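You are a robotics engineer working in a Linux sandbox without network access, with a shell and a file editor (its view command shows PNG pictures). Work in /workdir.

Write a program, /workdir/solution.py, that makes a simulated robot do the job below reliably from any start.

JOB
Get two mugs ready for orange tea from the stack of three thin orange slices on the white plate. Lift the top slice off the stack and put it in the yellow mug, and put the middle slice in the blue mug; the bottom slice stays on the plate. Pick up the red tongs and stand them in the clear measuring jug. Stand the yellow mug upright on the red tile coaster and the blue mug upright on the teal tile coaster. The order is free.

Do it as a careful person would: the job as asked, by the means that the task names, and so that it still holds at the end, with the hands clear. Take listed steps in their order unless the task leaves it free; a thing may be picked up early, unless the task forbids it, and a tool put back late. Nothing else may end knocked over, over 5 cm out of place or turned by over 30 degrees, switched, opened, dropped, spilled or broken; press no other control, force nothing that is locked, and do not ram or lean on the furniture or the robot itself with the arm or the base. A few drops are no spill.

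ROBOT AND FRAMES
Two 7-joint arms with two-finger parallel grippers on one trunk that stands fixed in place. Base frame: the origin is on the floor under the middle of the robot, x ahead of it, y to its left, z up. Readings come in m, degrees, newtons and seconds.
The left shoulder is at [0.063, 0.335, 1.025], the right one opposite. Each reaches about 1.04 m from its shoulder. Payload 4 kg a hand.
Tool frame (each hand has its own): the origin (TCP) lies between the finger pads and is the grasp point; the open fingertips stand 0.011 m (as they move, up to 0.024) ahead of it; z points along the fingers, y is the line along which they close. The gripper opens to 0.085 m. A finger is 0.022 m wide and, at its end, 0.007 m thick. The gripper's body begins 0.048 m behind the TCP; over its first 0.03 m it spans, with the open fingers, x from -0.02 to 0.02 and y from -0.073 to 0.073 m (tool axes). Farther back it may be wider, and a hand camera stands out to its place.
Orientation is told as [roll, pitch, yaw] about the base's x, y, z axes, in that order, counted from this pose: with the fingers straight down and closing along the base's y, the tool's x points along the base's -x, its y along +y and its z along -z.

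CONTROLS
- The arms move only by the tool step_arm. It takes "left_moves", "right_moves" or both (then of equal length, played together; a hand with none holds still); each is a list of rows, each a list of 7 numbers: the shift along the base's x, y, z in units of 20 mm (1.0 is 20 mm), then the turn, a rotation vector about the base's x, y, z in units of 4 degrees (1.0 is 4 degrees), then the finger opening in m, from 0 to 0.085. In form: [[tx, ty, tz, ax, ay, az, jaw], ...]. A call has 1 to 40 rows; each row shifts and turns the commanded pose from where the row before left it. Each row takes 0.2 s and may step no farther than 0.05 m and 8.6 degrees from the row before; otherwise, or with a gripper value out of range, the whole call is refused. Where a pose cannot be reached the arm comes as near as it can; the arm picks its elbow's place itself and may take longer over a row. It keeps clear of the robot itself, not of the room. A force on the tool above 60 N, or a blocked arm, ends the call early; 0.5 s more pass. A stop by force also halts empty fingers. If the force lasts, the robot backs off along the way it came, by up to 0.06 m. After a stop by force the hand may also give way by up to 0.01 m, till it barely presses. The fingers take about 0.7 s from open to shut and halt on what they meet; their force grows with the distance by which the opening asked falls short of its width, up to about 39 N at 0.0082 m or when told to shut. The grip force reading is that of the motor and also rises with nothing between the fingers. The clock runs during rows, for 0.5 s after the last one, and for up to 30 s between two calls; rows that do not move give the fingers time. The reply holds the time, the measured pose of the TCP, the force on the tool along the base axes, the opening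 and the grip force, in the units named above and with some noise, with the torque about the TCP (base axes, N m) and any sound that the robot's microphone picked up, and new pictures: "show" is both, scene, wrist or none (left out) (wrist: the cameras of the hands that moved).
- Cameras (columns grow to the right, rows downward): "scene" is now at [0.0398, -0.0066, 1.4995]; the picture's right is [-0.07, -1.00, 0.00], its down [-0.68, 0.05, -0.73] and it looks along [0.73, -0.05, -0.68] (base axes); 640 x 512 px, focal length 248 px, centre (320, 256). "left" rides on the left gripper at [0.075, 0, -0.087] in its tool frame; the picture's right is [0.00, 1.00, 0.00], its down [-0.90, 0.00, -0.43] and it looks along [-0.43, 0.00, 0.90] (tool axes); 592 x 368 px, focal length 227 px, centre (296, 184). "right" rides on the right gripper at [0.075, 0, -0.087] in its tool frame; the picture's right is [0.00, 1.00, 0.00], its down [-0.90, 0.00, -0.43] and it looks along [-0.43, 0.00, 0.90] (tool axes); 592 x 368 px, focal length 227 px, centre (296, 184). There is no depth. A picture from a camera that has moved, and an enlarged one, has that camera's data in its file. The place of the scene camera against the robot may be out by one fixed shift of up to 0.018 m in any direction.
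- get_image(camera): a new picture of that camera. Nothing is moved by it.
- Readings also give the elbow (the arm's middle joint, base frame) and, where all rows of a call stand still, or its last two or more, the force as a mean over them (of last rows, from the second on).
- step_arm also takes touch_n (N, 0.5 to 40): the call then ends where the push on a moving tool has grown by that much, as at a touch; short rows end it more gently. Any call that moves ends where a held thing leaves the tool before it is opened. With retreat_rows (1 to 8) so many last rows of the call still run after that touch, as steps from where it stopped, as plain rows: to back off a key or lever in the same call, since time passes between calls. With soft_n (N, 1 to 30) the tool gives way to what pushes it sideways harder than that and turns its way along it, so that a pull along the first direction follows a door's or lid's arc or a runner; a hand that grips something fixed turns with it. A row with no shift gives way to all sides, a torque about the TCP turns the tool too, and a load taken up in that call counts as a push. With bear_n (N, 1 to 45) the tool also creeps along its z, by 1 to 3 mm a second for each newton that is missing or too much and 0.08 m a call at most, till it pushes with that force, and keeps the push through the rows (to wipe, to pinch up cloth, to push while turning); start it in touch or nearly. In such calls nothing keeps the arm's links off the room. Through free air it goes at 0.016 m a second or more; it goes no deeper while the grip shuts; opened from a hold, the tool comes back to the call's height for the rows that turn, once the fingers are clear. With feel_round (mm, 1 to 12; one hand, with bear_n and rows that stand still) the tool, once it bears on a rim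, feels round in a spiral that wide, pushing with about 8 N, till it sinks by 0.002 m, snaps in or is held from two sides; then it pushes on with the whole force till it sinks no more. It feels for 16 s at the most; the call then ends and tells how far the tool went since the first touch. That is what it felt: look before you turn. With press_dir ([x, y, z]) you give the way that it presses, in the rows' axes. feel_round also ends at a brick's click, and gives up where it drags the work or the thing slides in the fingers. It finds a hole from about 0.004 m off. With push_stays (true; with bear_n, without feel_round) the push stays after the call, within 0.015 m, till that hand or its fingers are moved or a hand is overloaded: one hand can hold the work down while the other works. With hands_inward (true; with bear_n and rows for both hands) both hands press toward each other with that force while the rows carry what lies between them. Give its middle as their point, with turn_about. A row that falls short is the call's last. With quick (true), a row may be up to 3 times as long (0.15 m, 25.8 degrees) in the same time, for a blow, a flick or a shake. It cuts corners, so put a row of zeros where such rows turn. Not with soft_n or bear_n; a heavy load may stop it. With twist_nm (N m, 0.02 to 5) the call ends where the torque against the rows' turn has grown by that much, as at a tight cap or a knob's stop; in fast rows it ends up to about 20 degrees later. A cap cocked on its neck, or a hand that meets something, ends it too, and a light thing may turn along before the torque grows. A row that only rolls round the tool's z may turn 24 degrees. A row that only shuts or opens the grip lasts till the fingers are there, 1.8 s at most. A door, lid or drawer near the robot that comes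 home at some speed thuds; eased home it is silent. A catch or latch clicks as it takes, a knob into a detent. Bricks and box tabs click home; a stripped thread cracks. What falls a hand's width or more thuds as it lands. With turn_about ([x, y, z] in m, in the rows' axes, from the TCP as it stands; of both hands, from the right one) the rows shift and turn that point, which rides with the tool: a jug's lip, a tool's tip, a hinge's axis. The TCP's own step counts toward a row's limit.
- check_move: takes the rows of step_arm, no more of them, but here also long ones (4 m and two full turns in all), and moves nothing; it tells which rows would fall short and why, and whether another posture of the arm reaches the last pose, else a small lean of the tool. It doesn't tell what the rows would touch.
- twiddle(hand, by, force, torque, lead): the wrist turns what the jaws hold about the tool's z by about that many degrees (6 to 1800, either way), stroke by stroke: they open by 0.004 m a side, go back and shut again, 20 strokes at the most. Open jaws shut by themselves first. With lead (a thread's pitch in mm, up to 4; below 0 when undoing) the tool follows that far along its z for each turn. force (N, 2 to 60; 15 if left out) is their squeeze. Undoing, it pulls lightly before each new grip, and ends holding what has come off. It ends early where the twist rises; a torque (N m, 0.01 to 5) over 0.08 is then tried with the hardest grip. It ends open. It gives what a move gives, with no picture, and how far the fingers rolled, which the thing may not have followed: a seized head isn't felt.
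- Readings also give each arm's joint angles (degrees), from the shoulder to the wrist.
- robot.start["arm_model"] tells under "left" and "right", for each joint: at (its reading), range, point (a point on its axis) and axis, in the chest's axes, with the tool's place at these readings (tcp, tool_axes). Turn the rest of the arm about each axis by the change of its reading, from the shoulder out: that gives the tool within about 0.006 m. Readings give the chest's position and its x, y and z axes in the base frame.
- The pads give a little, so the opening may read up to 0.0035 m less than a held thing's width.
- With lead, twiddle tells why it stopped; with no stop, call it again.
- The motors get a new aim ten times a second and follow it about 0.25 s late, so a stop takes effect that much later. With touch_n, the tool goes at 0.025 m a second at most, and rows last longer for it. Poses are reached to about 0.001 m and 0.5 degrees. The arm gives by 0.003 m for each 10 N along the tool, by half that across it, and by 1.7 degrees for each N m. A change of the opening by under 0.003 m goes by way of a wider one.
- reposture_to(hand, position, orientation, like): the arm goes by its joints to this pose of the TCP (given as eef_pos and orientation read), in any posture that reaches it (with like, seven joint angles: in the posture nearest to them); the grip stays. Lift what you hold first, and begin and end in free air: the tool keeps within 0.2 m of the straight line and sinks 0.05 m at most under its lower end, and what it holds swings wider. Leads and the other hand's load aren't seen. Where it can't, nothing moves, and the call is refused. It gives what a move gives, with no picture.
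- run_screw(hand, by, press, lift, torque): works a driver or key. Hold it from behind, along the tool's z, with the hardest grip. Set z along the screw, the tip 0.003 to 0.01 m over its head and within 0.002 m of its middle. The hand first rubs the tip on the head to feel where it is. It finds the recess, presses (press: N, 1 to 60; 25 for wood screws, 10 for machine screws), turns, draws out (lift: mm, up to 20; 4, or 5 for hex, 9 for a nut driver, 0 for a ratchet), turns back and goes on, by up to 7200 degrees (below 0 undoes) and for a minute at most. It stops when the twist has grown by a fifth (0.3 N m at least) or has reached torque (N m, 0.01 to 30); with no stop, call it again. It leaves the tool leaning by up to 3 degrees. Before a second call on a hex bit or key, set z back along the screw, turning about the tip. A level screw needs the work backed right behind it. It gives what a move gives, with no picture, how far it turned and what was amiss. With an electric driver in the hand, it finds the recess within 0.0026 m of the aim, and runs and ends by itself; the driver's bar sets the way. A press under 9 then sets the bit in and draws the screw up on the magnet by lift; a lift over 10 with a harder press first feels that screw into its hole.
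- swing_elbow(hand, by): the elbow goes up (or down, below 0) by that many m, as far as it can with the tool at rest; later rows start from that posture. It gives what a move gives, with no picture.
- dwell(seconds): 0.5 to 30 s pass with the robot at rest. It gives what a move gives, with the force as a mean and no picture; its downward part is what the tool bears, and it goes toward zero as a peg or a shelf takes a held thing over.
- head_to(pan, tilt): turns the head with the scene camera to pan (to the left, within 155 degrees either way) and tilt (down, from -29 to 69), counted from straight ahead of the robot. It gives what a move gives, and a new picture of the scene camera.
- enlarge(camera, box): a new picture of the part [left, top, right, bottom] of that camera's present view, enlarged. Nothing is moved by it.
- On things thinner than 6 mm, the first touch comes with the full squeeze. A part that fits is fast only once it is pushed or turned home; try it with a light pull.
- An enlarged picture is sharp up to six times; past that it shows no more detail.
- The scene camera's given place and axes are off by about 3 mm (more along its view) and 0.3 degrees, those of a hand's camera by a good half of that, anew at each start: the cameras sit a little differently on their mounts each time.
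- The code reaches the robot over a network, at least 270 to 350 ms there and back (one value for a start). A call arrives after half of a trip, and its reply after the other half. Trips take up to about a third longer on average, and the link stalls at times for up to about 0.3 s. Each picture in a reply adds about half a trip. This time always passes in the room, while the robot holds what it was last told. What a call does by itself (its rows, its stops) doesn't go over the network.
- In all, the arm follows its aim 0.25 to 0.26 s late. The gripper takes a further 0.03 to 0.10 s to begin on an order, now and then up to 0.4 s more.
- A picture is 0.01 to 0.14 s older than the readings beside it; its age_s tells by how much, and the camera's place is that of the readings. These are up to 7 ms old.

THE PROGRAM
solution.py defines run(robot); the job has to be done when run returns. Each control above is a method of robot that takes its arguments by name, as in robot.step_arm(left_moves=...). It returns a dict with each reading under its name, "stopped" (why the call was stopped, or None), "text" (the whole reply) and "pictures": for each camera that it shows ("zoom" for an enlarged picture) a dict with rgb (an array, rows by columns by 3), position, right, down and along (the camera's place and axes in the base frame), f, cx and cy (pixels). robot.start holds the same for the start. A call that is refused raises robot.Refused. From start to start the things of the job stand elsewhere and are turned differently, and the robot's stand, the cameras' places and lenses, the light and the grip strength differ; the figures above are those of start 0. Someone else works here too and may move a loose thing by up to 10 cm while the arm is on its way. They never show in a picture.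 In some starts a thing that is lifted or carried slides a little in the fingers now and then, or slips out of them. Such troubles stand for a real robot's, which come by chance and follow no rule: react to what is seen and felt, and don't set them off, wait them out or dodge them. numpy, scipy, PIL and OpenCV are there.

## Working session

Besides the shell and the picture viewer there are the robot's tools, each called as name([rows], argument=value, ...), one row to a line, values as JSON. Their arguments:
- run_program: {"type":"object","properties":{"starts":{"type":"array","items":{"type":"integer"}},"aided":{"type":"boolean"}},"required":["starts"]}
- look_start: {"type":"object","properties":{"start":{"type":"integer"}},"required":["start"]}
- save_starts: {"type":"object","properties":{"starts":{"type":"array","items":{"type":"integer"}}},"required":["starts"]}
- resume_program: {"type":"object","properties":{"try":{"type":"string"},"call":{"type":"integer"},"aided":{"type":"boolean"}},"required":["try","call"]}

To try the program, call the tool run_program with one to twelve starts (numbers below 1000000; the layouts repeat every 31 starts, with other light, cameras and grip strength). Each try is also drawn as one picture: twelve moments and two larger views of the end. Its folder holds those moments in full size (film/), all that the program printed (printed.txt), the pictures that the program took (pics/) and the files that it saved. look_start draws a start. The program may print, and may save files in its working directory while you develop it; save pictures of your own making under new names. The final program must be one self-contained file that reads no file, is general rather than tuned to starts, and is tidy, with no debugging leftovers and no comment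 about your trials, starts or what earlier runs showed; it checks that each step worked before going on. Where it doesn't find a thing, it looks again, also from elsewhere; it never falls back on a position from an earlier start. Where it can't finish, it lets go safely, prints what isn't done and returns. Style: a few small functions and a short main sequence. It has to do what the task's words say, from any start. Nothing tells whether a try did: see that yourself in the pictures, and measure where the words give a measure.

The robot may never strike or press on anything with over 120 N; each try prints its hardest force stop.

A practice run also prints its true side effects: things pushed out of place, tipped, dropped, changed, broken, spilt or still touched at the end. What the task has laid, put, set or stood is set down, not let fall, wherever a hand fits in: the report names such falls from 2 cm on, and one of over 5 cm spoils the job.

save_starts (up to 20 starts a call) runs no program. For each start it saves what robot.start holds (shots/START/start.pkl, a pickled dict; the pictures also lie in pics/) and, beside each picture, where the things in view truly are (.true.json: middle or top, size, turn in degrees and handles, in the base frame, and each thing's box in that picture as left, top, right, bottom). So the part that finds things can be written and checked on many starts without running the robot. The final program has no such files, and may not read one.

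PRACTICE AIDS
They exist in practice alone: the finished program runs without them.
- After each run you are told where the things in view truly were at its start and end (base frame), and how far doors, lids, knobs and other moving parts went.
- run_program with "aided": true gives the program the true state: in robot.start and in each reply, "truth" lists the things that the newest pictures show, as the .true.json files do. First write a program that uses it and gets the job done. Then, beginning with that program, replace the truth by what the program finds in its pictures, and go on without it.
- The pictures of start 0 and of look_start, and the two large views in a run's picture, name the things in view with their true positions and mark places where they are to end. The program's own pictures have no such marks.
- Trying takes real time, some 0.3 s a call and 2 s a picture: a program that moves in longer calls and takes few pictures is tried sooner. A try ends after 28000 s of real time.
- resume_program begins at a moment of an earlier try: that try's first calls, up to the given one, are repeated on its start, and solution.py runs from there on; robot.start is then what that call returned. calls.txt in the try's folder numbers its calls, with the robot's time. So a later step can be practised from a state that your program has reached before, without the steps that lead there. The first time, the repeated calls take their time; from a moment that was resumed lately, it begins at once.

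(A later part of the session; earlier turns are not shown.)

```bash
cd /workdir; python3 lg.py 033_start132 10 56 | grep -v "^ F [^s]" | cut -c1-150; echo; grep -n "TROUBLE\|ERRAND" runs/033_start136/log.txt
```

```text
10 t46 r 1 look [ 0.465 -0.475 1.061] err [0.3 -0.0 1.3] jaw 0.080 w 0.0804 g 0 F [-1 -0 -0]
 PLAN right 0.38 [ 0.502 -0.41 0.917] az0 t0 xaz60 0.7s
11 t51 r 15 touch [ 0.464 -0.474 0.991] err [-0.7 0.5 0.5] jaw 0.080 w 0.0804 g 0 F [-1 0 0]
12 t52 r 1 look [ 0.464 -0.474 0.991] err [-0.6 0.6 0.8] jaw 0.080 w 0.0804 g 0 F [-1 -0 0]
 PLAN right 0.38 [ 0.502 -0.41 0.917] az0 t0 xaz60 0.6s
13 t56 r 11 [ 0.502 -0.409 0.944] err [-0.1 1.0 -0.8] jaw 0.000 w 0.0000 g 30 F [0 -0 -1]
14 t59 r 25 touch [ 0.503 -0.41 0.927] err [0.0 0.7 29.2] jaw 0.000 w 0.0000 g 29 F [-0 -0 1] TOUCH r11
15 t60 r 2 [ 0.503 -0.41 0.934] err [0.5 0.1 -1.0] jaw 0.000 w 0.0000 g 30 F [0 0 -0]
 TOP 0.0285 [ 0.5026 -0.4096]
16 t62 r 2 [ 0.503 -0.41 0.934] err [0.5 0.2 -1.2] jaw 0.080 w 0.0808 g 0 F [0 -0 1]
17 t65 r 9 touch [ 0.501 -0.409 0.92 ] err [-0.9 1.0 -0.2] jaw 0.080 w 0.0808 g 0 F [-1 0 0]
18 t66 r 4 touch [ 0.503 -0.409 0.917] err [-0.6 1.4 0.3] jaw 0.080 w 0.0808 g 0 F [-0 -1 -0]
19 t68 r 2 [ 0.503 -0.409 0.917] err [-0.7 1.4 0.3] jaw 0.066 w 0.0655 g 0 F [-0 -0 0]
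20 t70 r 2 [ 0.503 -0.409 0.916] err [-0.7 1.4 -0.2] jaw 0.056 w 0.0575 g 0 F [-0 -0 0] J [-28 29 -26 97 15 58 57] stopped in row 2 (right hand): the 
21 t72 r 2 [ 0.503 -0.409 0.916] err [0.0 0.0 0.0] jaw 0.066 w 0.0665 g 0 F [-0 0 0]
22 t73 r 2 [ 0.503 -0.409 0.916] err [0.0 0.0 0.0] jaw 0.056 w 0.0558 g 1 F [-0 0 -0]
23 t75 r 5 [ 0.503 -0.409 0.942] err [-0.3 -0.1 0.2] jaw 0.056 w 0.0558 g 1 F [0 0 -1]
 T orange slice [0.502, -0.41, 0.925] yaw 90.0 tilt 0 [0.921, 0.929] tool [-1.0 -0.1 16.6]
 PLACE [ 0.448 -0.011 0.991] az0 t0 xaz60 0.0s
24 t82 r 29 [0.558 0.004 1.012] err [0.3 0.1 0.9] jaw 0.056 w 0.0558 g 1 F [-0 0 -1]
 T orange slice [0.557, 0.003, 0.995] yaw 90.0 tilt 0 [0.991, 1.0] tool [-1.3 -0.2 16.7]
25 t83 r 1 look [0.558 0.004 1.012] err [0.3 0.0 1.2] jaw 0.056 w 0.0558 g 1 F [-0 -0 0]
 PLACE [ 0.448 -0.011 0.991] az0 t0 xaz60 0.0s
26 t87 r 7 [ 0.448 -0.01 1.014] err [-0.9 1.5 2.7] jaw 0.056 w 0.0558 g 1 F [-0 -0 -1]
 T orange slice [0.447, -0.011, 0.997] yaw 90.0 tilt 0 [0.993, 1.001] tool [-1.7 0.2 16.5]
27 t89 r 4 [ 0.447 -0.009 0.992] err [-1.4 1.7 1.6] jaw 0.056 w 0.0558 g 1 F [1 0 -0]
 T orange slice [0.447, -0.011, 0.976] yaw 90.0 tilt 0 [0.972, 0.98] tool [-1.6 0.7 16.4]
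28 t90 r 1 look [ 0.447 -0.009 0.993] err [-1.4 1.6 1.8] jaw 0.056 w 0.0558 g 1 F [0 -1 -0]
 V rim_match 0.32
29 t91 r 2 [ 0.447 -0.009 0.993] err [-1.4 1.6 1.8] jaw 0.080 w 0.0803 g 0 F [-2 1 -1]
 T orange slice [0.451, -0.01, 0.885] yaw 87.0 tilt 0 [0.881, 0.889] tool [1.2 3.5 107.6]
30 t95 r 12 [ 0.411 -0.074 1.067] err [0.3 1.9 1.3] jaw 0.080 w 0.0803 g 0 F [-0 -0 0]
31 t96 r 1 look [ 0.411 -0.074 1.067] err [0.4 2.0 0.9] jaw 0.080 w 0.0803 g 0 F [-1 0 -0]
 V ruddiness 0.99
32 t97 r 1 [ 0.411 -0.074 1.067] err [0.4 2.0 0.9] jaw 0.085 w 0.0853 g 0 F [-1 -0 1]
33 t104 r 25 [ 0.502 -0.851 1.221] err [1.8 -0.8 0.9] jaw 0.085 w 0.0853 g 0 F [-0 0 0]
END True
ERRAND a slice in the blue mug
 PLAN left 214.68 [ 0.501 -0.408 0.912] az-60 t30 xaz-60 0.6s
 PLAN right 0.38 [ 0.502 -0.41 0.909] az0 t0 xaz45 0.6s
40 t130 reposture_to right [0.5001, -0.8499, 1.2199]
41 t135 r 18 [ 0.451 -0.463 1.06 ] err [2.0 -0.2 0.4] jaw 0.080 w 0.0805 g 0 F [-1 0 1]
42 t136 swing_elbow right [0.4511, -0.4635, 1.0604]
43 t137 r 1 look [ 0.451 -0.464 1.06 ] err [2.1 -0.5 0.5] jaw 0.080 w 0.0805 g 0 F [0 -0 1]
 PLAN right 0.38 [ 0.502 -0.41 0.909] az0 t0 xaz45 0.6s
44 t142 r 17 touch [ 0.448 -0.462 0.984] err [0.7 0.1 0.7] jaw 0.080 w 0.0805 g 0 F [0 0 -0]
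45 t144 r 1 look [ 0.448 -0.462 0.984] err [0.7 0.1 0.6] jaw 0.080 w 0.0805 g 0 F [-1 -0 -2]
 PLAN right 0.38 [ 0.502 -0.41 0.909] az0 t0 xaz45 0.6s
46 t147 r 11 [ 0.504 -0.411 0.944] err [1.2 -0.7 -0.3] jaw 0.000 w 0.0000 g 31 F [-0 0 -0]
47 t151 r 25 touch [ 0.503 -0.411 0.92 ] err [1.8 -1.3 22.1] jaw 0.000 w 0.0000 g 29 F [1 -1 1] TOUCH r15
48 t152 r 2 [ 0.503 -0.411 0.927] err [0.0 -0.1 -1.1] jaw 0.000 w 0.0000 g 31 F [0 -0 0]
 TOP 0.0209 [ 0.5027 -0.4102]
49 t155 r 2 [ 0.503 -0.411 0.926] err [-0.1 0.0 -1.3] jaw 0.080 w 0.0803 g 0 F [-1 0 0]
50 t157 r 9 touch [ 0.502 -0.41 0.914] err [-0.4 0.7 0.5] jaw 0.080 w 0.0803 g 0 F [-1 0 0]
51 t159 r 4 touch [ 0.502 -0.411 0.908] err [-0.6 0.1 -0.1] jaw 0.080 w 0.0803 g 0 F [-0 -1 -0]
52 t160 r 2 [ 0.503 -0.411 0.908] err [-0.5 0.1 0.1] jaw 0.066 w 0.0653 g 0 F [0 -1 1]
53 t162 r 2 [ 0.503 -0.411 0.909] err [-0.5 0.2 0.3] jaw 0.056 w 0.0569 g 3 F [0 -0 -0]
54 t164 r 5 [ 0.503 -0.411 0.932] err [-0.1 0.2 -1.2] jaw 0.056 w 0.0564 g 4 F [1 -0 -1]
 T orange slice [0.503, -0.411, 0.916] yaw 90.0 tilt 0 [0.912, 0.92] tool [-0.2 0.2 16.1]
 PLACE [ 0.496 -0.118 0.991] az0 t0 xaz45 0.0s
55 t170 r 25 [ 0.606 -0.114 1.012] err [-0.1 0.8 1.6] jaw 0.056 w 0.0564 g 4 F [-0 -0 -1]
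 T orange slice [0.606, -0.114, 0.996] yaw 90.0 tilt 0 [0.992, 1.0] tool [0.5 -0.3 16.4]
56 t171 r 1 look [ 0.606 -0.115 1.012] err [-0.1 0.6 1.5] jaw 0.056 w 0.0564 g 4 F [0 0 1]
 PLACE [ 0.496 -0.118 0.991] az0 t0 xaz45 0.0s

28:ERRAND a slice in the yellow mug
92:ERRAND a slice in the blue mug
157:ERRAND the yellow mug on the red coaster
215:ERRAND the blue mug on the teal coaster
285:ERRAND the blue mug on the teal coaster
348:ERRAND the tongs in the jug
```

```bash
cd /workdir && python3 lg.py 033_start136 88 142 | cut -c1-160 | grep -v "T orange\|PLAN"
```

```text
ERRAND the blue mug on the teal coaster
94 t293 reposture_to right [0.5002, -0.8499, 1.2201]
95 t300 r 29 [ 0.525 -0.078 1.06 ] err [-1.1 0.9 0.3] jaw 0.085 w 0.0852 g 0 F [0 -0 0]
96 t301 swing_elbow right [0.5252, -0.0781, 1.0601]
97 t302 r 1 look [ 0.525 -0.078 1.06 ] err [-0.6 0.7 0.2] jaw 0.085 w 0.0852 g 0 F [1 -1 0]
 F blue mug [ 0.561 -0.085 0.875] -164 m0.73 d[1.5 1.0 0.0] 0.1s
 F red coaster [0.841 0.062 0.875] -4 m0.41 d[0.0 -1.0 0.0] 0.1s
 F teal coaster [ 0.767 -0.114 0.875] 77 m0.91 d[0.0 0.0 0.0] 0.1s
 F plate [ 0.532 -0.327 0.875] 0 m0.51 d[0.0 3.0 0.0] 0.0s
 F tongs [0.7202 0.2573 0.875 ] -50 m0.49 d[-1.0 -1.7 0.0] 0.2s
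 F tongs [0.7198 0.26 0.875 ] -51 m0.49 d[-1.4 1.0 0.0] 0.3s
98 t307 r 15 touch [ 0.529 -0.079 0.994] err [0.7 -0.4 0.4] jaw 0.085 w 0.0852 g 0 F [0 0 -0]
99 t308 r 1 look [ 0.529 -0.079 0.994] err [0.7 -0.3 0.7] jaw 0.085 w 0.0852 g 0 F [-0 -0 1]
 F blue mug [ 0.5605 -0.0845 0.875 ] -160 m0.66 d[-0.5 0.5 0.0] 0.1s
 F red coaster [0.841 0.061 0.875] 86 m0.45 d[0.0 -2.0 0.0] 0.1s
 F teal coaster [ 0.767 -0.114 0.875] 77 m0.78 d[0.0 0.0 0.0] 0.1s
 F plate [ 0.532 -0.327 0.875] 0 m0.38 d[0.0 0.0 0.0] 0.0s
 F plate [ 0.533 -0.326 0.875] 0 m0.36 d[1.0 1.0 0.0] 0.0s
100 t310 r 2 [ 0.528 -0.077 0.994] err [0.7 0.2 0.7] jaw 0.085 w 0.0852 g 0 F [-0 -0 -0]
101 t313 r 6 touch [ 0.538 -0.08 0.977] err [0.7 -0.3 -0.0] jaw 0.085 w 0.0852 g 0 F [-0 -0 0]
102 t315 r 9 touch [ 0.561 -0.083 0.945] err [1.0 0.8 0.7] jaw 0.085 w 0.0852 g 0 F [1 -0 1]
103 t317 r 2 [ 0.561 -0.084 0.946] err [1.2 -0.2 0.8] jaw 0.000 w 0.0789 g 24 F [-0 -1 1]
104 t319 r 6 [ 0.561 -0.084 0.986] err [0.9 0.7 1.2] jaw 0.000 w 0.0765 g 24 F [0 -0 -3]
 T mug [0.546, -0.091, 0.934] yaw -156.0 tilt 0 [0.889, 0.979] tool [-40.3 10.4 35.2]
 PLACE [ 0.767 -0.114 0.953] az-16 t35 xaz-16 0.0s
105 t322 r 4 [ 0.623 -0.093 0.986] err [1.2 0.4 1.0] jaw 0.000 w 0.0765 g 24 F [-1 -0 -4]
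 T mug [0.608, -0.1, 0.933] yaw -158.0 tilt 0 [0.888, 0.978] tool [-41.0 10.4 35.6]
106 t323 r 1 look [ 0.623 -0.092 0.986] err [1.0 0.6 1.4] jaw 0.000 w 0.0765 g 23 F [-0 -1 -3]
 F red coaster [0.842 0.062 0.875] 86 m0.48 d[1.0 -1.0 0.0] 0.1s
 F teal coaster [ 0.768 -0.114 0.875] 77 m0.92 d[1.0 0.0 0.0] 0.1s
 F plate [ 0.535 -0.327 0.875] 0 m0.20 d[3.0 0.0 0.0] 0.0s
 F plate [ 0.533 -0.326 0.875] 0 m0.21 d[1.0 1.0 0.0] 0.0s
 PLACE [ 0.768 -0.114 0.953] az-16 t35 xaz-16 0.0s
107 t327 r 10 [ 0.77 -0.114 0.985] err [1.6 0.1 0.5] jaw 0.000 w 0.0759 g 23 F [-0 1 -3]
 T mug [0.754, -0.12, 0.924] yaw -160.0 tilt 1 [0.879, 0.97] tool [-46.1 9.9 42.5]
 T tile coaster [0.848, -0.128, 0.879] yaw 76.0 tilt 0 [0.875, 0.883] tool [3.8 -8.6 132.4]
108 t329 r 17 touch [ 0.769 -0.114 0.982] err [2.5 0.6 44.5] jaw 0.000 w 0.0759 g 24 F [-0 -0 -1] TOUCH r4
 T mug [0.754, -0.12, 0.921] yaw -160.0 tilt 1 [0.875, 0.967] tool [-45.2 10.1 42.4]
 T tile coaster [0.85, -0.128, 0.879] yaw 76.0 tilt 0 [0.875, 0.883] tool [7.8 -9.0 131.1]
109 t330 r 2 [ 0.769 -0.114 0.982] err [0.0 0.0 0.1] jaw 0.085 w 0.0854 g 0 F [-0 0 -0]
 T mug [0.754, -0.12, 0.92] yaw -160.0 tilt 2 [0.873, 0.968] tool [-45.9 10.1 43.3]
110 t332 r 7 [ 0.736 -0.104 1.03 ] err [-0.2 -0.6 -0.4] jaw 0.085 w 0.0854 g 0 F [-0 0 0]
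111 t334 r 3 [ 0.735 -0.104 1.06 ] err [-0.3 -0.5 -0.2] jaw 0.085 w 0.0854 g 0 F [-0 0 -0]
112 t340 r 25 [ 0.501 -0.849 1.22 ] err [0.8 0.6 -0.5] jaw 0.085 w 0.0854 g 0 F [0 0 1]
END True
ERRAND the blue mug on the teal coaster
119 t366 reposture_to right [0.5001, -0.8503, 1.2202]
120 t372 r 25 [ 0.731 -0.112 1.06 ] err [-0.1 1.0 -0.1] jaw 0.085 w 0.0854 g 0 F [1 0 -0]
121 t374 swing_elbow right [0.731, -0.1127, 1.0604]
122 t375 r 1 look [ 0.731 -0.113 1.06 ] err [-0.1 0.7 0.2] jaw 0.085 w 0.0854 g 0 F [0 0 1]
 F yellow mug [0.8415 0.0628 0.883 ] -144 m0.71 d[0.5 2.5 0.0] 0.2s
 F blue mug [ 0.7701 -0.1144 0.875 ] -160 m0.74 d[4.5 -1.0 -8.0] 0.1s
 F red coaster [0.843 0.062 0.875] 86 m0.25 d[2.0 -1.0 0.0] 0.1s
 F teal coaster [ 0.85 -0.129 0.875] 77 m0.76 d[2.0 -1.0 0.0] 0.1s
 F tongs [0.7182 0.2565 0.875 ] -51 m0.37 d[-2.9 -2.9 0.0] 0.2s
 F tongs [0.7182 0.2566 0.875 ] -51 m0.37 d[-2.8 -2.9 0.0] 0.3s
123 t380 r 15 touch [ 0.735 -0.114 0.994] err [-0.4 0.9 0.4] jaw 0.085 w 0.0854 g 0 F [0 0 1]
124 t381 r 1 look [ 0.735 -0.114 0.994] err [-0.4 0.9 0.8] jaw 0.085 w 0.0854 g 0 F [-1 -0 0]
 F yellow mug [0.84 0.0638 0.883 ] -140 m0.41 d[-1.5 1.0 0.0] 0.2s
 F yellow mug [0.84 0.0638 0.883 ] -140 m0.41 d[-1.5 1.0 0.0] 0.2s
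 F blue mug [ 0.7691 -0.1144 0.875 ] -160 m0.67 d[-1.0 0.0 0.0] 0.1s
 F red coaster [0.844 0.062 0.875] 84 m0.22 d[3.0 -1.0 0.0] 0.0s
 F teal coaster [ 0.85 -0.129 0.875] 77 m0.73 d[0.0 0.0 0.0] 0.0s
125 t383 r 2 [ 0.734 -0.113 0.994] err [-0.7 1.2 -0.0] jaw 0.085 w 0.0854 g 0 F [-0 -1 0]
126 t385 r 6 touch [ 0.747 -0.114 0.977] err [-0.2 1.5 -0.2] jaw 0.085 w 0.0854 g 0 F [-0 -0 0]
127 t388 r 9 touch [ 0.768 -0.115 0.944] err [-0.9 1.2 -0.5] jaw 0.085 w 0.0854 g 0 F [0 1 -0]
128 t390 r 2 [ 0.768 -0.114 0.945] err [-1.2 1.7 -0.0] jaw 0.000 w 0.0806 g 24 F [1 -0 0]
129 t392 r 6 [ 0.769 -0.115 0.985] err [0.0 1.2 -0.0] jaw 0.000 w 0.0806 g 24 F [0 0 -3]
 T mug [0.755, -0.121, 0.96] yaw -160.0 tilt 2 [0.913, 1.007] tool [-26.0 6.3 12.2]
 PLACE [ 0.85 -0.129 0.953] az4 t35 xaz4 0.0s
130 t394 r 1 look [ 0.769 -0.115 0.985] err [-0.1 1.3 -0.3] jaw 0.000 w 0.0806 g 24 F [-0 0 -3]
 F yellow mug [0.8415 0.0638 0.883 ] -140 m0.30 d[-0.0 1.0 0.0] 0.2s
 F yellow mug [0.8415 0.0638 0.883 ] -140 m0.30 d[-0.0 1.0 0.0] 0.2s
 F red coaster [0.843 0.062 0.875] 86 m0.35 d[2.0 -1.0 0.0] 0.1s
 F teal coaster [ 0.85 -0.128 0.875] 75 m0.72 d[0.0 1.0 0.0] 0.1s
 PLACE [ 0.85 -0.128 0.953] az4 t35 xaz4 0.0s
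131 t397 r 7 [ 0.849 -0.127 0.985] err [-0.6 1.1 0.7] jaw 0.000 w 0.0806 g 23 F [0 -0 -3]
 T mug [0.835, -0.134, 0.961] yaw -156.0 tilt 2 [0.913, 1.008] tool [-26.2 6.1 11.5]
132 t401 r 17 touch [ 0.849 -0.128 0.953] err [-1.6 1.1 15.6] jaw 0.000 w 0.0806 g 24 F [-0 1 -3] TOUCH r14
 T mug [0.835, -0.135, 0.928] yaw -156.0 tilt 1 [0.883, 0.974] tool [-25.9 6.0 11.9]
133 t402 r 2 [ 0.849 -0.128 0.953] err [0.3 0.2 0.2] jaw 0.085 w 0.0850 g 0 F [-0 0 -0]
134 t405 r 7 [ 0.815 -0.13 1.002] err [0.1 0.4 0.1] jaw 0.085 w 0.0850 g 0 F [1 -1 -0]
135 t407 r 5 [ 0.815 -0.13 1.06 ] err [0.3 0.1 -0.3] jaw 0.085 w 0.0850 g 0 F [0 -1 -0]
136 t413 r 25 [ 0.5 -0.848 1.221] err [0.4 2.1 1.2] jaw 0.085 w 0.0850 g 0 F [0 0 -0]
END True
ERRAND the tongs in the jug
```

```bash
cd /workdir && cat src/p0_head.py src/p2_arm.py
```

```text
"""Orange tea: a slice into each mug, the mugs onto their coasters, the tongs into the jug.

The hand cameras survey the counter. Then one errand at a time is planned and carried out by sight and touch, and a
new survey tells what is left to do. The main sequence is `run`, at the end.
"""
from contextlib import suppress
from copy import copy
from dataclasses import dataclass, replace
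from itertools import product

import cv2
import numpy as np
from scipy.ndimage import map_coordinates
from scipy.optimize import minimize
from scipy.spatial.transform import Rotation

# Sizes in m. Heights of things are counted from the counter top.
COUNTER = 0.875
WORK_MIDDLE, WORK_HALF = np.array([0.73, 0.0]), np.array([0.36, 0.72])
MUG_RADIUS, MUG_HEIGHT = 0.039, 0.090
JUG_RADIUS, JUG_HEIGHT, JUG_FLOOR = 0.0585, 0.145, 0.007
SLICE_RADIUS, SLICE_THICK = 0.030, 0.008
PLATE_RADIUS, PLATE_HEIGHT, PLATE_FLOOR = 0.110, 0.017, 0.005
TILE_HALF, TILE_HEIGHT = 0.044, 0.008
TRAY_LENGTH, TRAY_WIDTH = 0.39, 0.21
TONGS_HINGE, TONGS_TIP, TONGS_AXIS = -0.147, 0.132, 0.012  # the ends, counted from the middle; the height when lying
BARE_FROM, BARE_TO = 0.034, 0.079  # the stretch of the tongs' arms that is not red
UPPER_ARM, FOREARM, HAND, OPEN = 0.4209, 0.3146, 0.3096, 0.085
CAMERA = np.array([0.075, 0.0, -0.087])  # the hand camera's place in the tool's axes
AHEAD, LEFT, UP = np.eye(3)
BARRED = 100.0  # the cost of a pose that touches something or is out of reach


class Trouble(Exception):
    """A step cannot go on as planned."""


@dataclass
class Thing:
    """Something found: its place, its turn in degrees, and how well it matched."""
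    at: np.ndarray
    turn: float = 0.0
    match: float = 0.0


# ---------------------------------------------------------------- geometry; all of it takes arrays of cases

def heading(degrees):
    """Level unit vectors that point at these angles."""
    angle = np.radians(degrees)
    return np.stack([np.cos(angle), np.sin(angle), np.zeros_like(angle)], -1)


def bearing(vector):
    return np.degrees(np.arctan2(vector[..., 1], vector[..., 0]))


def apart(a, b):
    """Distance seen from above."""
    return np.hypot(a[..., 0] - b[..., 0], a[..., 1] - b[..., 1])


def ramp(value, low, high):
    return np.clip((value - low) / (high - low), 0, 1)


def unit(vector):
    return vector / (np.linalg.norm(vector, axis=-1, keepdims=True) + 1e-12)


def cases(*options):
    """Every combination of the options, as one array for each."""
    return np.array(list(product(*options)), float).T


def turned(axis, degrees):
    vector = axis * np.asarray(degrees)[..., None]
    return Rotation.from_rotvec(vector.reshape(-1, 3), degrees=True).as_matrix().reshape(vector.shape + (3,))


def turn_between(start, goal):
    """The rotation vectors, in degrees, that lead from one pose to another."""
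    change = goal[..., :3, :3] @ np.swapaxes(start[..., :3, :3], -1, -2)
    return Rotation.from_matrix(change.reshape(-1, 3, 3)).as_rotvec(degrees=True).reshape(change.shape[:-1])


def angle_between(start, goal):
    return np.linalg.norm(turn_between(start, goal), axis=-1)


def aimed(azimuth, tilt):
    """The hand tilted from straight down toward the azimuth, its camera on the upper side."""
    return turned(UP, azimuth) @ turned(-LEFT, tilt) @ np.diag([1.0, -1.0, -1.0])


def pose(position, rotation):
    matrix = np.zeros(np.broadcast_shapes(np.shape(position)[:-1], rotation.shape[:-2]) + (4, 4))
    matrix[..., :3, :3], matrix[..., :3, 3], matrix[..., 3, 3] = rotation, position, 1
    return matrix


def spot(poses):
    return poses[..., :3, 3]


def shifted(poses, offset):
    return pose(spot(poses) + offset, poses[..., :3, :3])


def raised(poses, height):
    return shifted(poses, np.multiply.outer(height, UP))


def aloft(poses):
    """The poses raised till the hand is above all loose things."""
    return raised(poses, (COUNTER + JUG_HEIGHT + 0.04 - spot(poses)[..., 2]).clip(0))


def backed(poses, distance):
    return shifted(poses, -np.asarray(distance)[..., None] * poses[..., :3, 2])


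def blend(start, goal, share):
    position = spot(start) + np.asarray(share)[..., None] * (spot(goal) - spot(start))
    return pose(position, turned(turn_between(start, goal), share) @ start[..., :3, :3])


def track(stops, step):
    """Poses from the first stop through the others, at most this far and 7 degrees apart, with a rest at the end."""
    parts = [stops[0][None]]
    for start, goal in zip(stops, stops[1:]):
        length = max(np.linalg.norm(spot(goal) - spot(start)) / step, angle_between(start, goal) / 7)
        parts.append(blend(start, goal, np.linspace(0, 1, int(np.ceil(length - 0.01)) + 1)[1:]))
    return np.concatenate(parts + [stops[-1][None]])


def rows_through(poses, jaws):
    """The rows of step_arm that lead from the first pose through the others."""
    turns = turn_between(poses[:-1], poses[1:])
    return np.c_[np.diff(spot(poses), axis=0) / 0.02, turns / 4, np.broadcast_to(jaws, len(turns))]


def carried(poses, points):
    """Points that are given in the axes of these poses, in the axes that the poses are given in."""
    return points[..., :3] @ np.swapaxes(poses[..., :3, :3], -1, -2) + spot(poses)[..., None, :]


# ---------------------------------------------------------------- shapes

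def ring(radius, height, ball):
    """A ring of balls (x, y, z, radius) that reaches out to this radius."""
    return np.c_[heading(np.arange(0, 360, 36)) * (radius - ball) + height * UP, np.full(10, ball)]


def tongs_half_gap(along):
    """Half the gap of the open tongs at this distance from their middle toward the tips."""
    return 0.0198 + 0.11 * along


def finger_reach(jaw):
    """How far the fingertips stand ahead of the TCP at this opening."""
    return 0.011 + 0.05715 * (np.sqrt(1 - (jaw / 2 / 0.05715 - 0.0958) ** 2) - 0.7627)


def hand_body(jaw):
    """The hand with its cameras and wrist, as balls in the tool's axes."""
    tip, half = finger_reach(jaw), jaw / 2
    pairs = [(x, half + 0.0035, tip - 0.0035, 0.0035) for x in (-0.0075, 0.0075)]
    pairs += [(0, half + 0.002, tip - 0.018, 0.009), (0, half + 0.007, tip - 0.036, 0.012),
              (0, half + 0.014, tip - 0.062, 0.017), (0, 0.036 + 0.4 * half, -0.075, 0.02), (0, 0.016, -0.068, 0.02),
              (0.078, 0.012, -0.105, 0.026), (-0.044, 0.012, -0.095, 0.021), (0.055, 0.028, -0.165, 0.028)]
    wrist = [(0, 0, z, radius) for z, radius in ((-0.105, 0.042), (-0.15, 0.044), (-0.2, 0.048), (-0.255, 0.05))]
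    return np.vstack([pairs, np.multiply(pairs, (1, -1, 1, 1)), wrist])


# Things as balls: the mug and the stack from the counter, the slice from its face, the tongs from their lower end.
MUG_WALL = np.vstack([ring(0.04, 0.084, 0.006), ring(0.04, 0.055, 0.01), ring(0.04, 0.028, 0.01), ring(0.03, 0.006, 0.006)])
MUG_BODY = np.vstack([MUG_WALL, [(0.066, 0, 0.07, 0.012), (0.066, 0, 0.045, 0.012)]])
SLICE_BODY = ring(SLICE_RADIUS, -SLICE_THICK / 2, SLICE_THICK / 2)
STACK_BODY = np.vstack([ring(SLICE_RADIUS + 0.002, PLATE_FLOOR + count * SLICE_THICK, 0.002) for count in (0, 3)])
TONGS_BODY = np.array([(-x, 0, 0, 0.012) for x in np.linspace(0.012, TONGS_TIP - TONGS_HINGE - 0.012, 14)])

# Things in the way, as upright boxes with round corners, counted from the thing's place and along its turn:
# middle (x, y), half sides (x, y), rounding, bottom, top.
MUG_HANDLE = (0.058, 0, 0.013, 0, 0.007, 0.02, 0.084)
BOXES = {"mug": [(0, 0, 0, 0, 0.04, 0, MUG_HEIGHT), MUG_HANDLE], "handle": [MUG_HANDLE],
         "jug": [(0, 0, 0, 0, 0.06, 0, JUG_HEIGHT), (0.015, 0, 0.074, 0, 0.014, 0, JUG_HEIGHT)],
         "coaster": [(0, 0, TILE_HALF, TILE_HALF, 0, 0, TILE_HEIGHT)],
         "plate": [(0, 0, 0, 0, PLATE_RADIUS, 0, PLATE_HEIGHT)],
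         "stack": [(0, 0, 0, 0, SLICE_RADIUS, -0.03, 0)], "slice": [(0, 0, 0, 0, SLICE_RADIUS, -0.03, 0)],
         "tongs": [(-0.075, 0, 0.06, 0, 0.018, 0, 0.024), (0.06, 0, 0.07, 0.03, 0.006, 0, 0.03)],
         "spine": [(0, 0, 0.135, 0, 0.003, 0, 0.026)],
         "stood": [(0, 0, 0, 0, 0.125, JUG_HEIGHT + 0.02, 0.28)],
         "tray": [(0, TRAY_WIDTH / 2, TRAY_LENGTH / 2, TRAY_WIDTH / 2, 0, 0, 0.07),
                  (-0.08, TRAY_WIDTH / 2, 0.095, 0.08, 0, 0, 0.2), (0.1, TRAY_WIDTH / 2, 0, 0, 0.06, 0, 0.11)],
         "counter": [(0, 0, 0.4, 2, 0, -0.9, 0)]}


def boxes_of(things):
    """The things' boxes, as rows of x, y, cosine, sine, half x, half y, rounding, bottom, top."""
    rows = []
    for name, thing in things.items():
        ahead, left = heading(thing.turn), heading(thing.turn + 90)
        for x, y, *sides, bottom, top in BOXES[name.split()[-1]]:
            middle = thing.at + x * ahead + y * left
            rows.append((*middle[:2], *ahead[:2], *sides, middle[2] + bottom, middle[2] + top))
    return np.array(rows, np.float32).reshape(-1, 9)


def gaps(points, boxes):
    """The distance of each point from each box."""
    x, y, cosine, sine, half_x, half_y, rounding, bottom, top = boxes.T
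    points = points.astype(np.float32)
    dx, dy, z = points[..., :1] - x, points[..., 1:2] - y, points[..., 2:]
    beside = np.hypot((abs(cosine * dx + sine * dy) - half_x).clip(0), (abs(cosine * dy - sine * dx) - half_y).clip(0))
    return np.hypot((beside - rounding).clip(0), np.maximum(z - top, bottom - z).clip(0))


# ---------------------------------------------------------------- the arms

# Two poses of the left hand with their joint angles: out of the way, and ahead of the shoulder.
REST, REST_JOINTS = pose((0.5, 0.85, 1.22), aimed(50, 55)), [-50, 15, 0, 81, 0, 29, 0]
FRONT, FRONT_JOINTS = pose((0.46, 0.34, 1.25), aimed(0, 8)), [0, 10, 0, 59, 0, 103, 0]
MIRROR = np.diag([1.0, -1.0, 1.0, 1.0])


def margins(centres, radii, boxes):
    """The room between some balls and each box: below 0 they touch, from 1 on there is plenty."""
    return ((gaps(centres, boxes) - radii[..., None]).min(-2) - 0.001) / 0.03


def cost_of(margin):
    """Grows as margins get small, and passes BARRED where one of them is used up."""
    return ((1 - margin.clip(max=1)) ** 2).sum(-1) + BARRED * (margin < 0).any(-1)


def fall_risk(places, boxes):
    """How bad it would be to lose a load at these places: high up, near the counter's edge or over something tall."""
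    under = places * (1, 1, 0) + (COUNTER + 0.05) * UP
    edge = (abs(places[..., 0] - WORK_MIDDLE[0]) - 0.23).clip(0)
    return 1.5 * (places[..., 2] - COUNTER) + 30 * edge + 2.5 * ramp(-gaps(under, boxes), -0.04, 0).sum(-1)


def plain_ways(start, goal):
    """Ways with two stops between start and goal: over things, and round them."""
    level, pull = cases(np.arange(0.95, 1.36, 0.05), (0.0, 0.06, 0.14))
    over = [raised(pulled, (level - spot(pulled)[:, 2]).clip(0))
            for pulled in (backed(end, pull * (spot(end)[2] < level)) for end in (start, goal))]
    share, *aside = cases((0.0, 0.3), *[(-0.18, -0.11, -0.05, 0, 0.05, 0.11, 0.18)] * 2)
    across = heading(bearing(spot(goal) - spot(start)) + 90)
    around = [shifted(blend(start, goal, s), a[:, None] * across) for s, a in zip((share, 1 - share), aside)]
    return np.stack(np.broadcast_arrays(start, *map(np.concatenate, zip(over, around)), goal), 1)


def varied(way, chance, count=120):
    """This way, and others with its inner stops shifted and turned."""
    shift, turn = chance.normal(size=(2, count, 4, 3)) * np.outer(np.linspace(0, 1, count), (0, 1, 1, 0))[..., None]
    return pose(spot(way) + 0.09 * shift, turned(turn, 25) @ way[:, :3, :3])


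class Arm:
    """One arm with its hand camera. `aim` is the commanded pose, `load` what the hand holds (balls, tool axes)."""
    DOWN = np.diag([-1.0, 1.0, -1.0])  # the tool's axes at which its orientation reads zero

    def __init__(self, robot, side):
        self.robot, self.side, self.reading = robot, side, robot.start
        self.shoulder = np.array([0.063, 0.335 if side == "left" else -0.335, 1.025])
        self.rest, self.front = (p if side == "left" else MIRROR @ p @ MIRROR for p in (REST, FRONT))
        self.aim, self.jaw, self.load = self.measured(), OPEN, np.zeros((0, 4))
        self.cast = self.camera = None

    def read(self, name):
        return self.reading[f"{self.side}_{name}"]

    def measured(self):
        turn = Rotation.from_euler("xyz", self.read("orientation"), degrees=True).as_matrix()
        return pose(self.read("eef_pos"), turn @ self.DOWN)

    def limits(self, poses):
        """Margins to the limits of reach and wrist, and points along the arm with its elbow up. A plumb upper arm
        and a straight wrist count as limits, since the arm swings wildly there."""
        fingers = poses[..., :3, 2]
        wrist = spot(poses) - HAND * fingers
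        reach = np.linalg.norm(wrist - self.shoulder, axis=-1, keepdims=True)
        outward = unit(wrist - self.shoulder)
        hinge = unit(np.cross(UP, outward))
        along = ((UPPER_ARM ** 2 - FOREARM ** 2 + reach ** 2) / (2 * reach)).clip(max=UPPER_ARM)
        elbow = self.shoulder + along * outward + np.sqrt(UPPER_ARM ** 2 - along ** 2) * np.cross(outward, hinge)
        forearm = unit(wrist - elbow)
        bend_axis = unit(np.cross(forearm, fingers))

        def angle(start, end, axis):
            return np.degrees(np.arctan2((np.cross(start, end) * axis).sum(-1), (start * end).sum(-1)))
        bend, roll = angle(forearm, fingers, bend_axis), angle(bend_axis, -poses[..., :3, 1], fingers)
        twist = (angle(hinge, bend_axis, forearm) + roll + 180) % 360 - 180
        twist = np.maximum(abs(twist), abs(roll) * (bend > 35))
        lean = ((elbow - self.shoulder) * np.cross(hinge, UP)).sum(-1)
        room = [(0.718 - reach[..., 0]) / 0.04, (apart(wrist, self.shoulder) - 0.1) / 0.08, lean.clip(0) / 0.08,
                (reach[..., 0] - 0.3) / 0.05, (113 - bend) / 15, *[bend / 40] * 4, (150 - twist) / 70]
        links = [wrist, (2 * wrist + elbow) / 3, (wrist + 2 * elbow) / 3, elbow, (2 * elbow + self.shoulder) / 3]
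        return np.stack(room, -1), np.stack(links, -2)

    def leeway(self, poses, balls, boxes):
        """Margins to the arm's limits, and from the boxes to the arm and to these balls, which ride with the tool."""
        room, links = self.limits(poses)
        return room, np.minimum(margins(carried(poses, balls), balls[..., 3], boxes), margins(links, np.full(5, 0.06), boxes))

    def cost(self, poses, balls, boxes):
        return cost_of(np.concatenate(self.leeway(poses, balls, boxes), -1))

    def send(self, poses, jaws=None, **options):
        """Steps through the poses, one a row. Tells whether the arm was stopped or fell short."""
        rows = rows_through(np.concatenate([self.aim[None], poses]), self.jaw if jaws is None else jaws)
        self.aim, self.jaw = poses[-1], rows[-1, -1]
        for first in range(0, len(rows), 40):
            self.reading = self.robot.step_arm(**{f"{self.side}_moves": rows[first:first + 40].tolist()}, **options)
            if self.reading["stopped"] or "out of reach" in self.reading["text"]:
                self.aim = self.measured()
                return True
        return False

    def move(self, *goals, step=0.015):
        if self.send(track([self.aim, *goals], step)[1:]):
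            raise Trouble(f"the {self.side} arm fell short or was stopped: {self.reading['stopped']}")

    def feel(self, goal, force, step=0.003):
        """Goes slowly toward the goal, allowing for how far the arm stands off its aim. Tells whether it touched."""
        goal = shifted(goal, spot(self.aim) - spot(self.measured()))
        return self.send(track([self.aim, goal], step)[1:], touch_n=force)

    def grip(self, jaw):
        """Sets the opening and tells the width reached."""
        self.send(np.stack([self.aim] * 2), jaw)
        return self.read("width")

    def holds(self):
        return self.read("width") > 0.004 and self.read("gripper_force") > 0.8

    def way_costs(self, ways, boxes):
        """The cost of each way, and whether it is free: well clear of all things, or as clear as one of its ends."""
        poses = blend(ways[:, :-1, None], ways[:, 1:, None], np.linspace(0, 1, 18)).reshape(len(ways), -1, 4, 4)
        lengths = np.linalg.norm(np.diff(spot(ways), axis=1), axis=-1)
        room, clear = self.leeway(poses, np.vstack([hand_body(self.jaw), self.load]), boxes)
        spare = np.concatenate([room, clear - 0.9], -1)
        lack = (spare[:, [0, -1]].min(1, keepdims=True).clip(max=0) - 0.1 - spare).clip(0).sum(-1)
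        strain = cost_of(np.concatenate([room, clear], -1).clip(0)) + BARRED * (lack + (lack > 0))
        risk = fall_risk(spot(poses), boxes) if len(self.load) else 0
        return ((strain + risk + 0.1) * np.repeat(lengths + 0.1, 18, 1)).sum(1), ~lack.any(1)

    def route(self, goal, boxes):
        """The stops of the cheapest way to the goal. The way to rest is taken even if it is tight."""
        ways, chance = plain_ways(self.aim, goal), np.random.default_rng(0)
        for _ in range(8):
            costs, free = self.way_costs(ways, boxes)
            best = np.argmin(costs)
            if free[best]:
                return ways[best, 1:]
            ways = varied(ways[best], chance)
        if goal is not self.rest:
            raise Trouble(f"the {self.side} arm finds no free way")
        return ways[0, 1:]

    def travel(self, goal, boxes):
        self.move(*self.route(goal, boxes), step=0.022 if len(self.load) else 0.04)

    def raise_elbow(self):
        with suppress(self.robot.Refused):
            self.reading = self.robot.swing_elbow(hand=self.side, by=0.2)

    def unwind(self, goal, joints):
        """Goes by the joints to this pose and posture, or else straight to the pose."""
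        orientation = Rotation.from_matrix(goal[:3, :3] @ self.DOWN).as_euler("xyz", degrees=True)
        try:
            self.reading = self.robot.reposture_to(hand=self.side, position=spot(goal).tolist(),
                                                   orientation=orientation.tolist(), like=joints)
            self.aim = goal
        except self.robot.Refused:
            self.move(goal, step=0.04)

    def view(self, reading):
        """The hand camera's view in this reading. The first one also measures the camera's place and colour cast."""
        self.reading = reading
        picture, tool = reading["pictures"][self.side], self.measured()
        if self.camera is None:
            first = View(picture)
            self.cast, self.camera = first.cast, camera_shift([first], [tool])
        return View(picture, tool[:3, :3] @ self.camera, self.cast).past_fingers(self.jaw)

    def look(self):
        if self.send(self.aim[None], show="wrist"):
            raise Trouble(f"the {self.side} arm was stopped: {self.reading['stopped']}")
        return self.view(self.reading).without((self.measured(), self.load))
```

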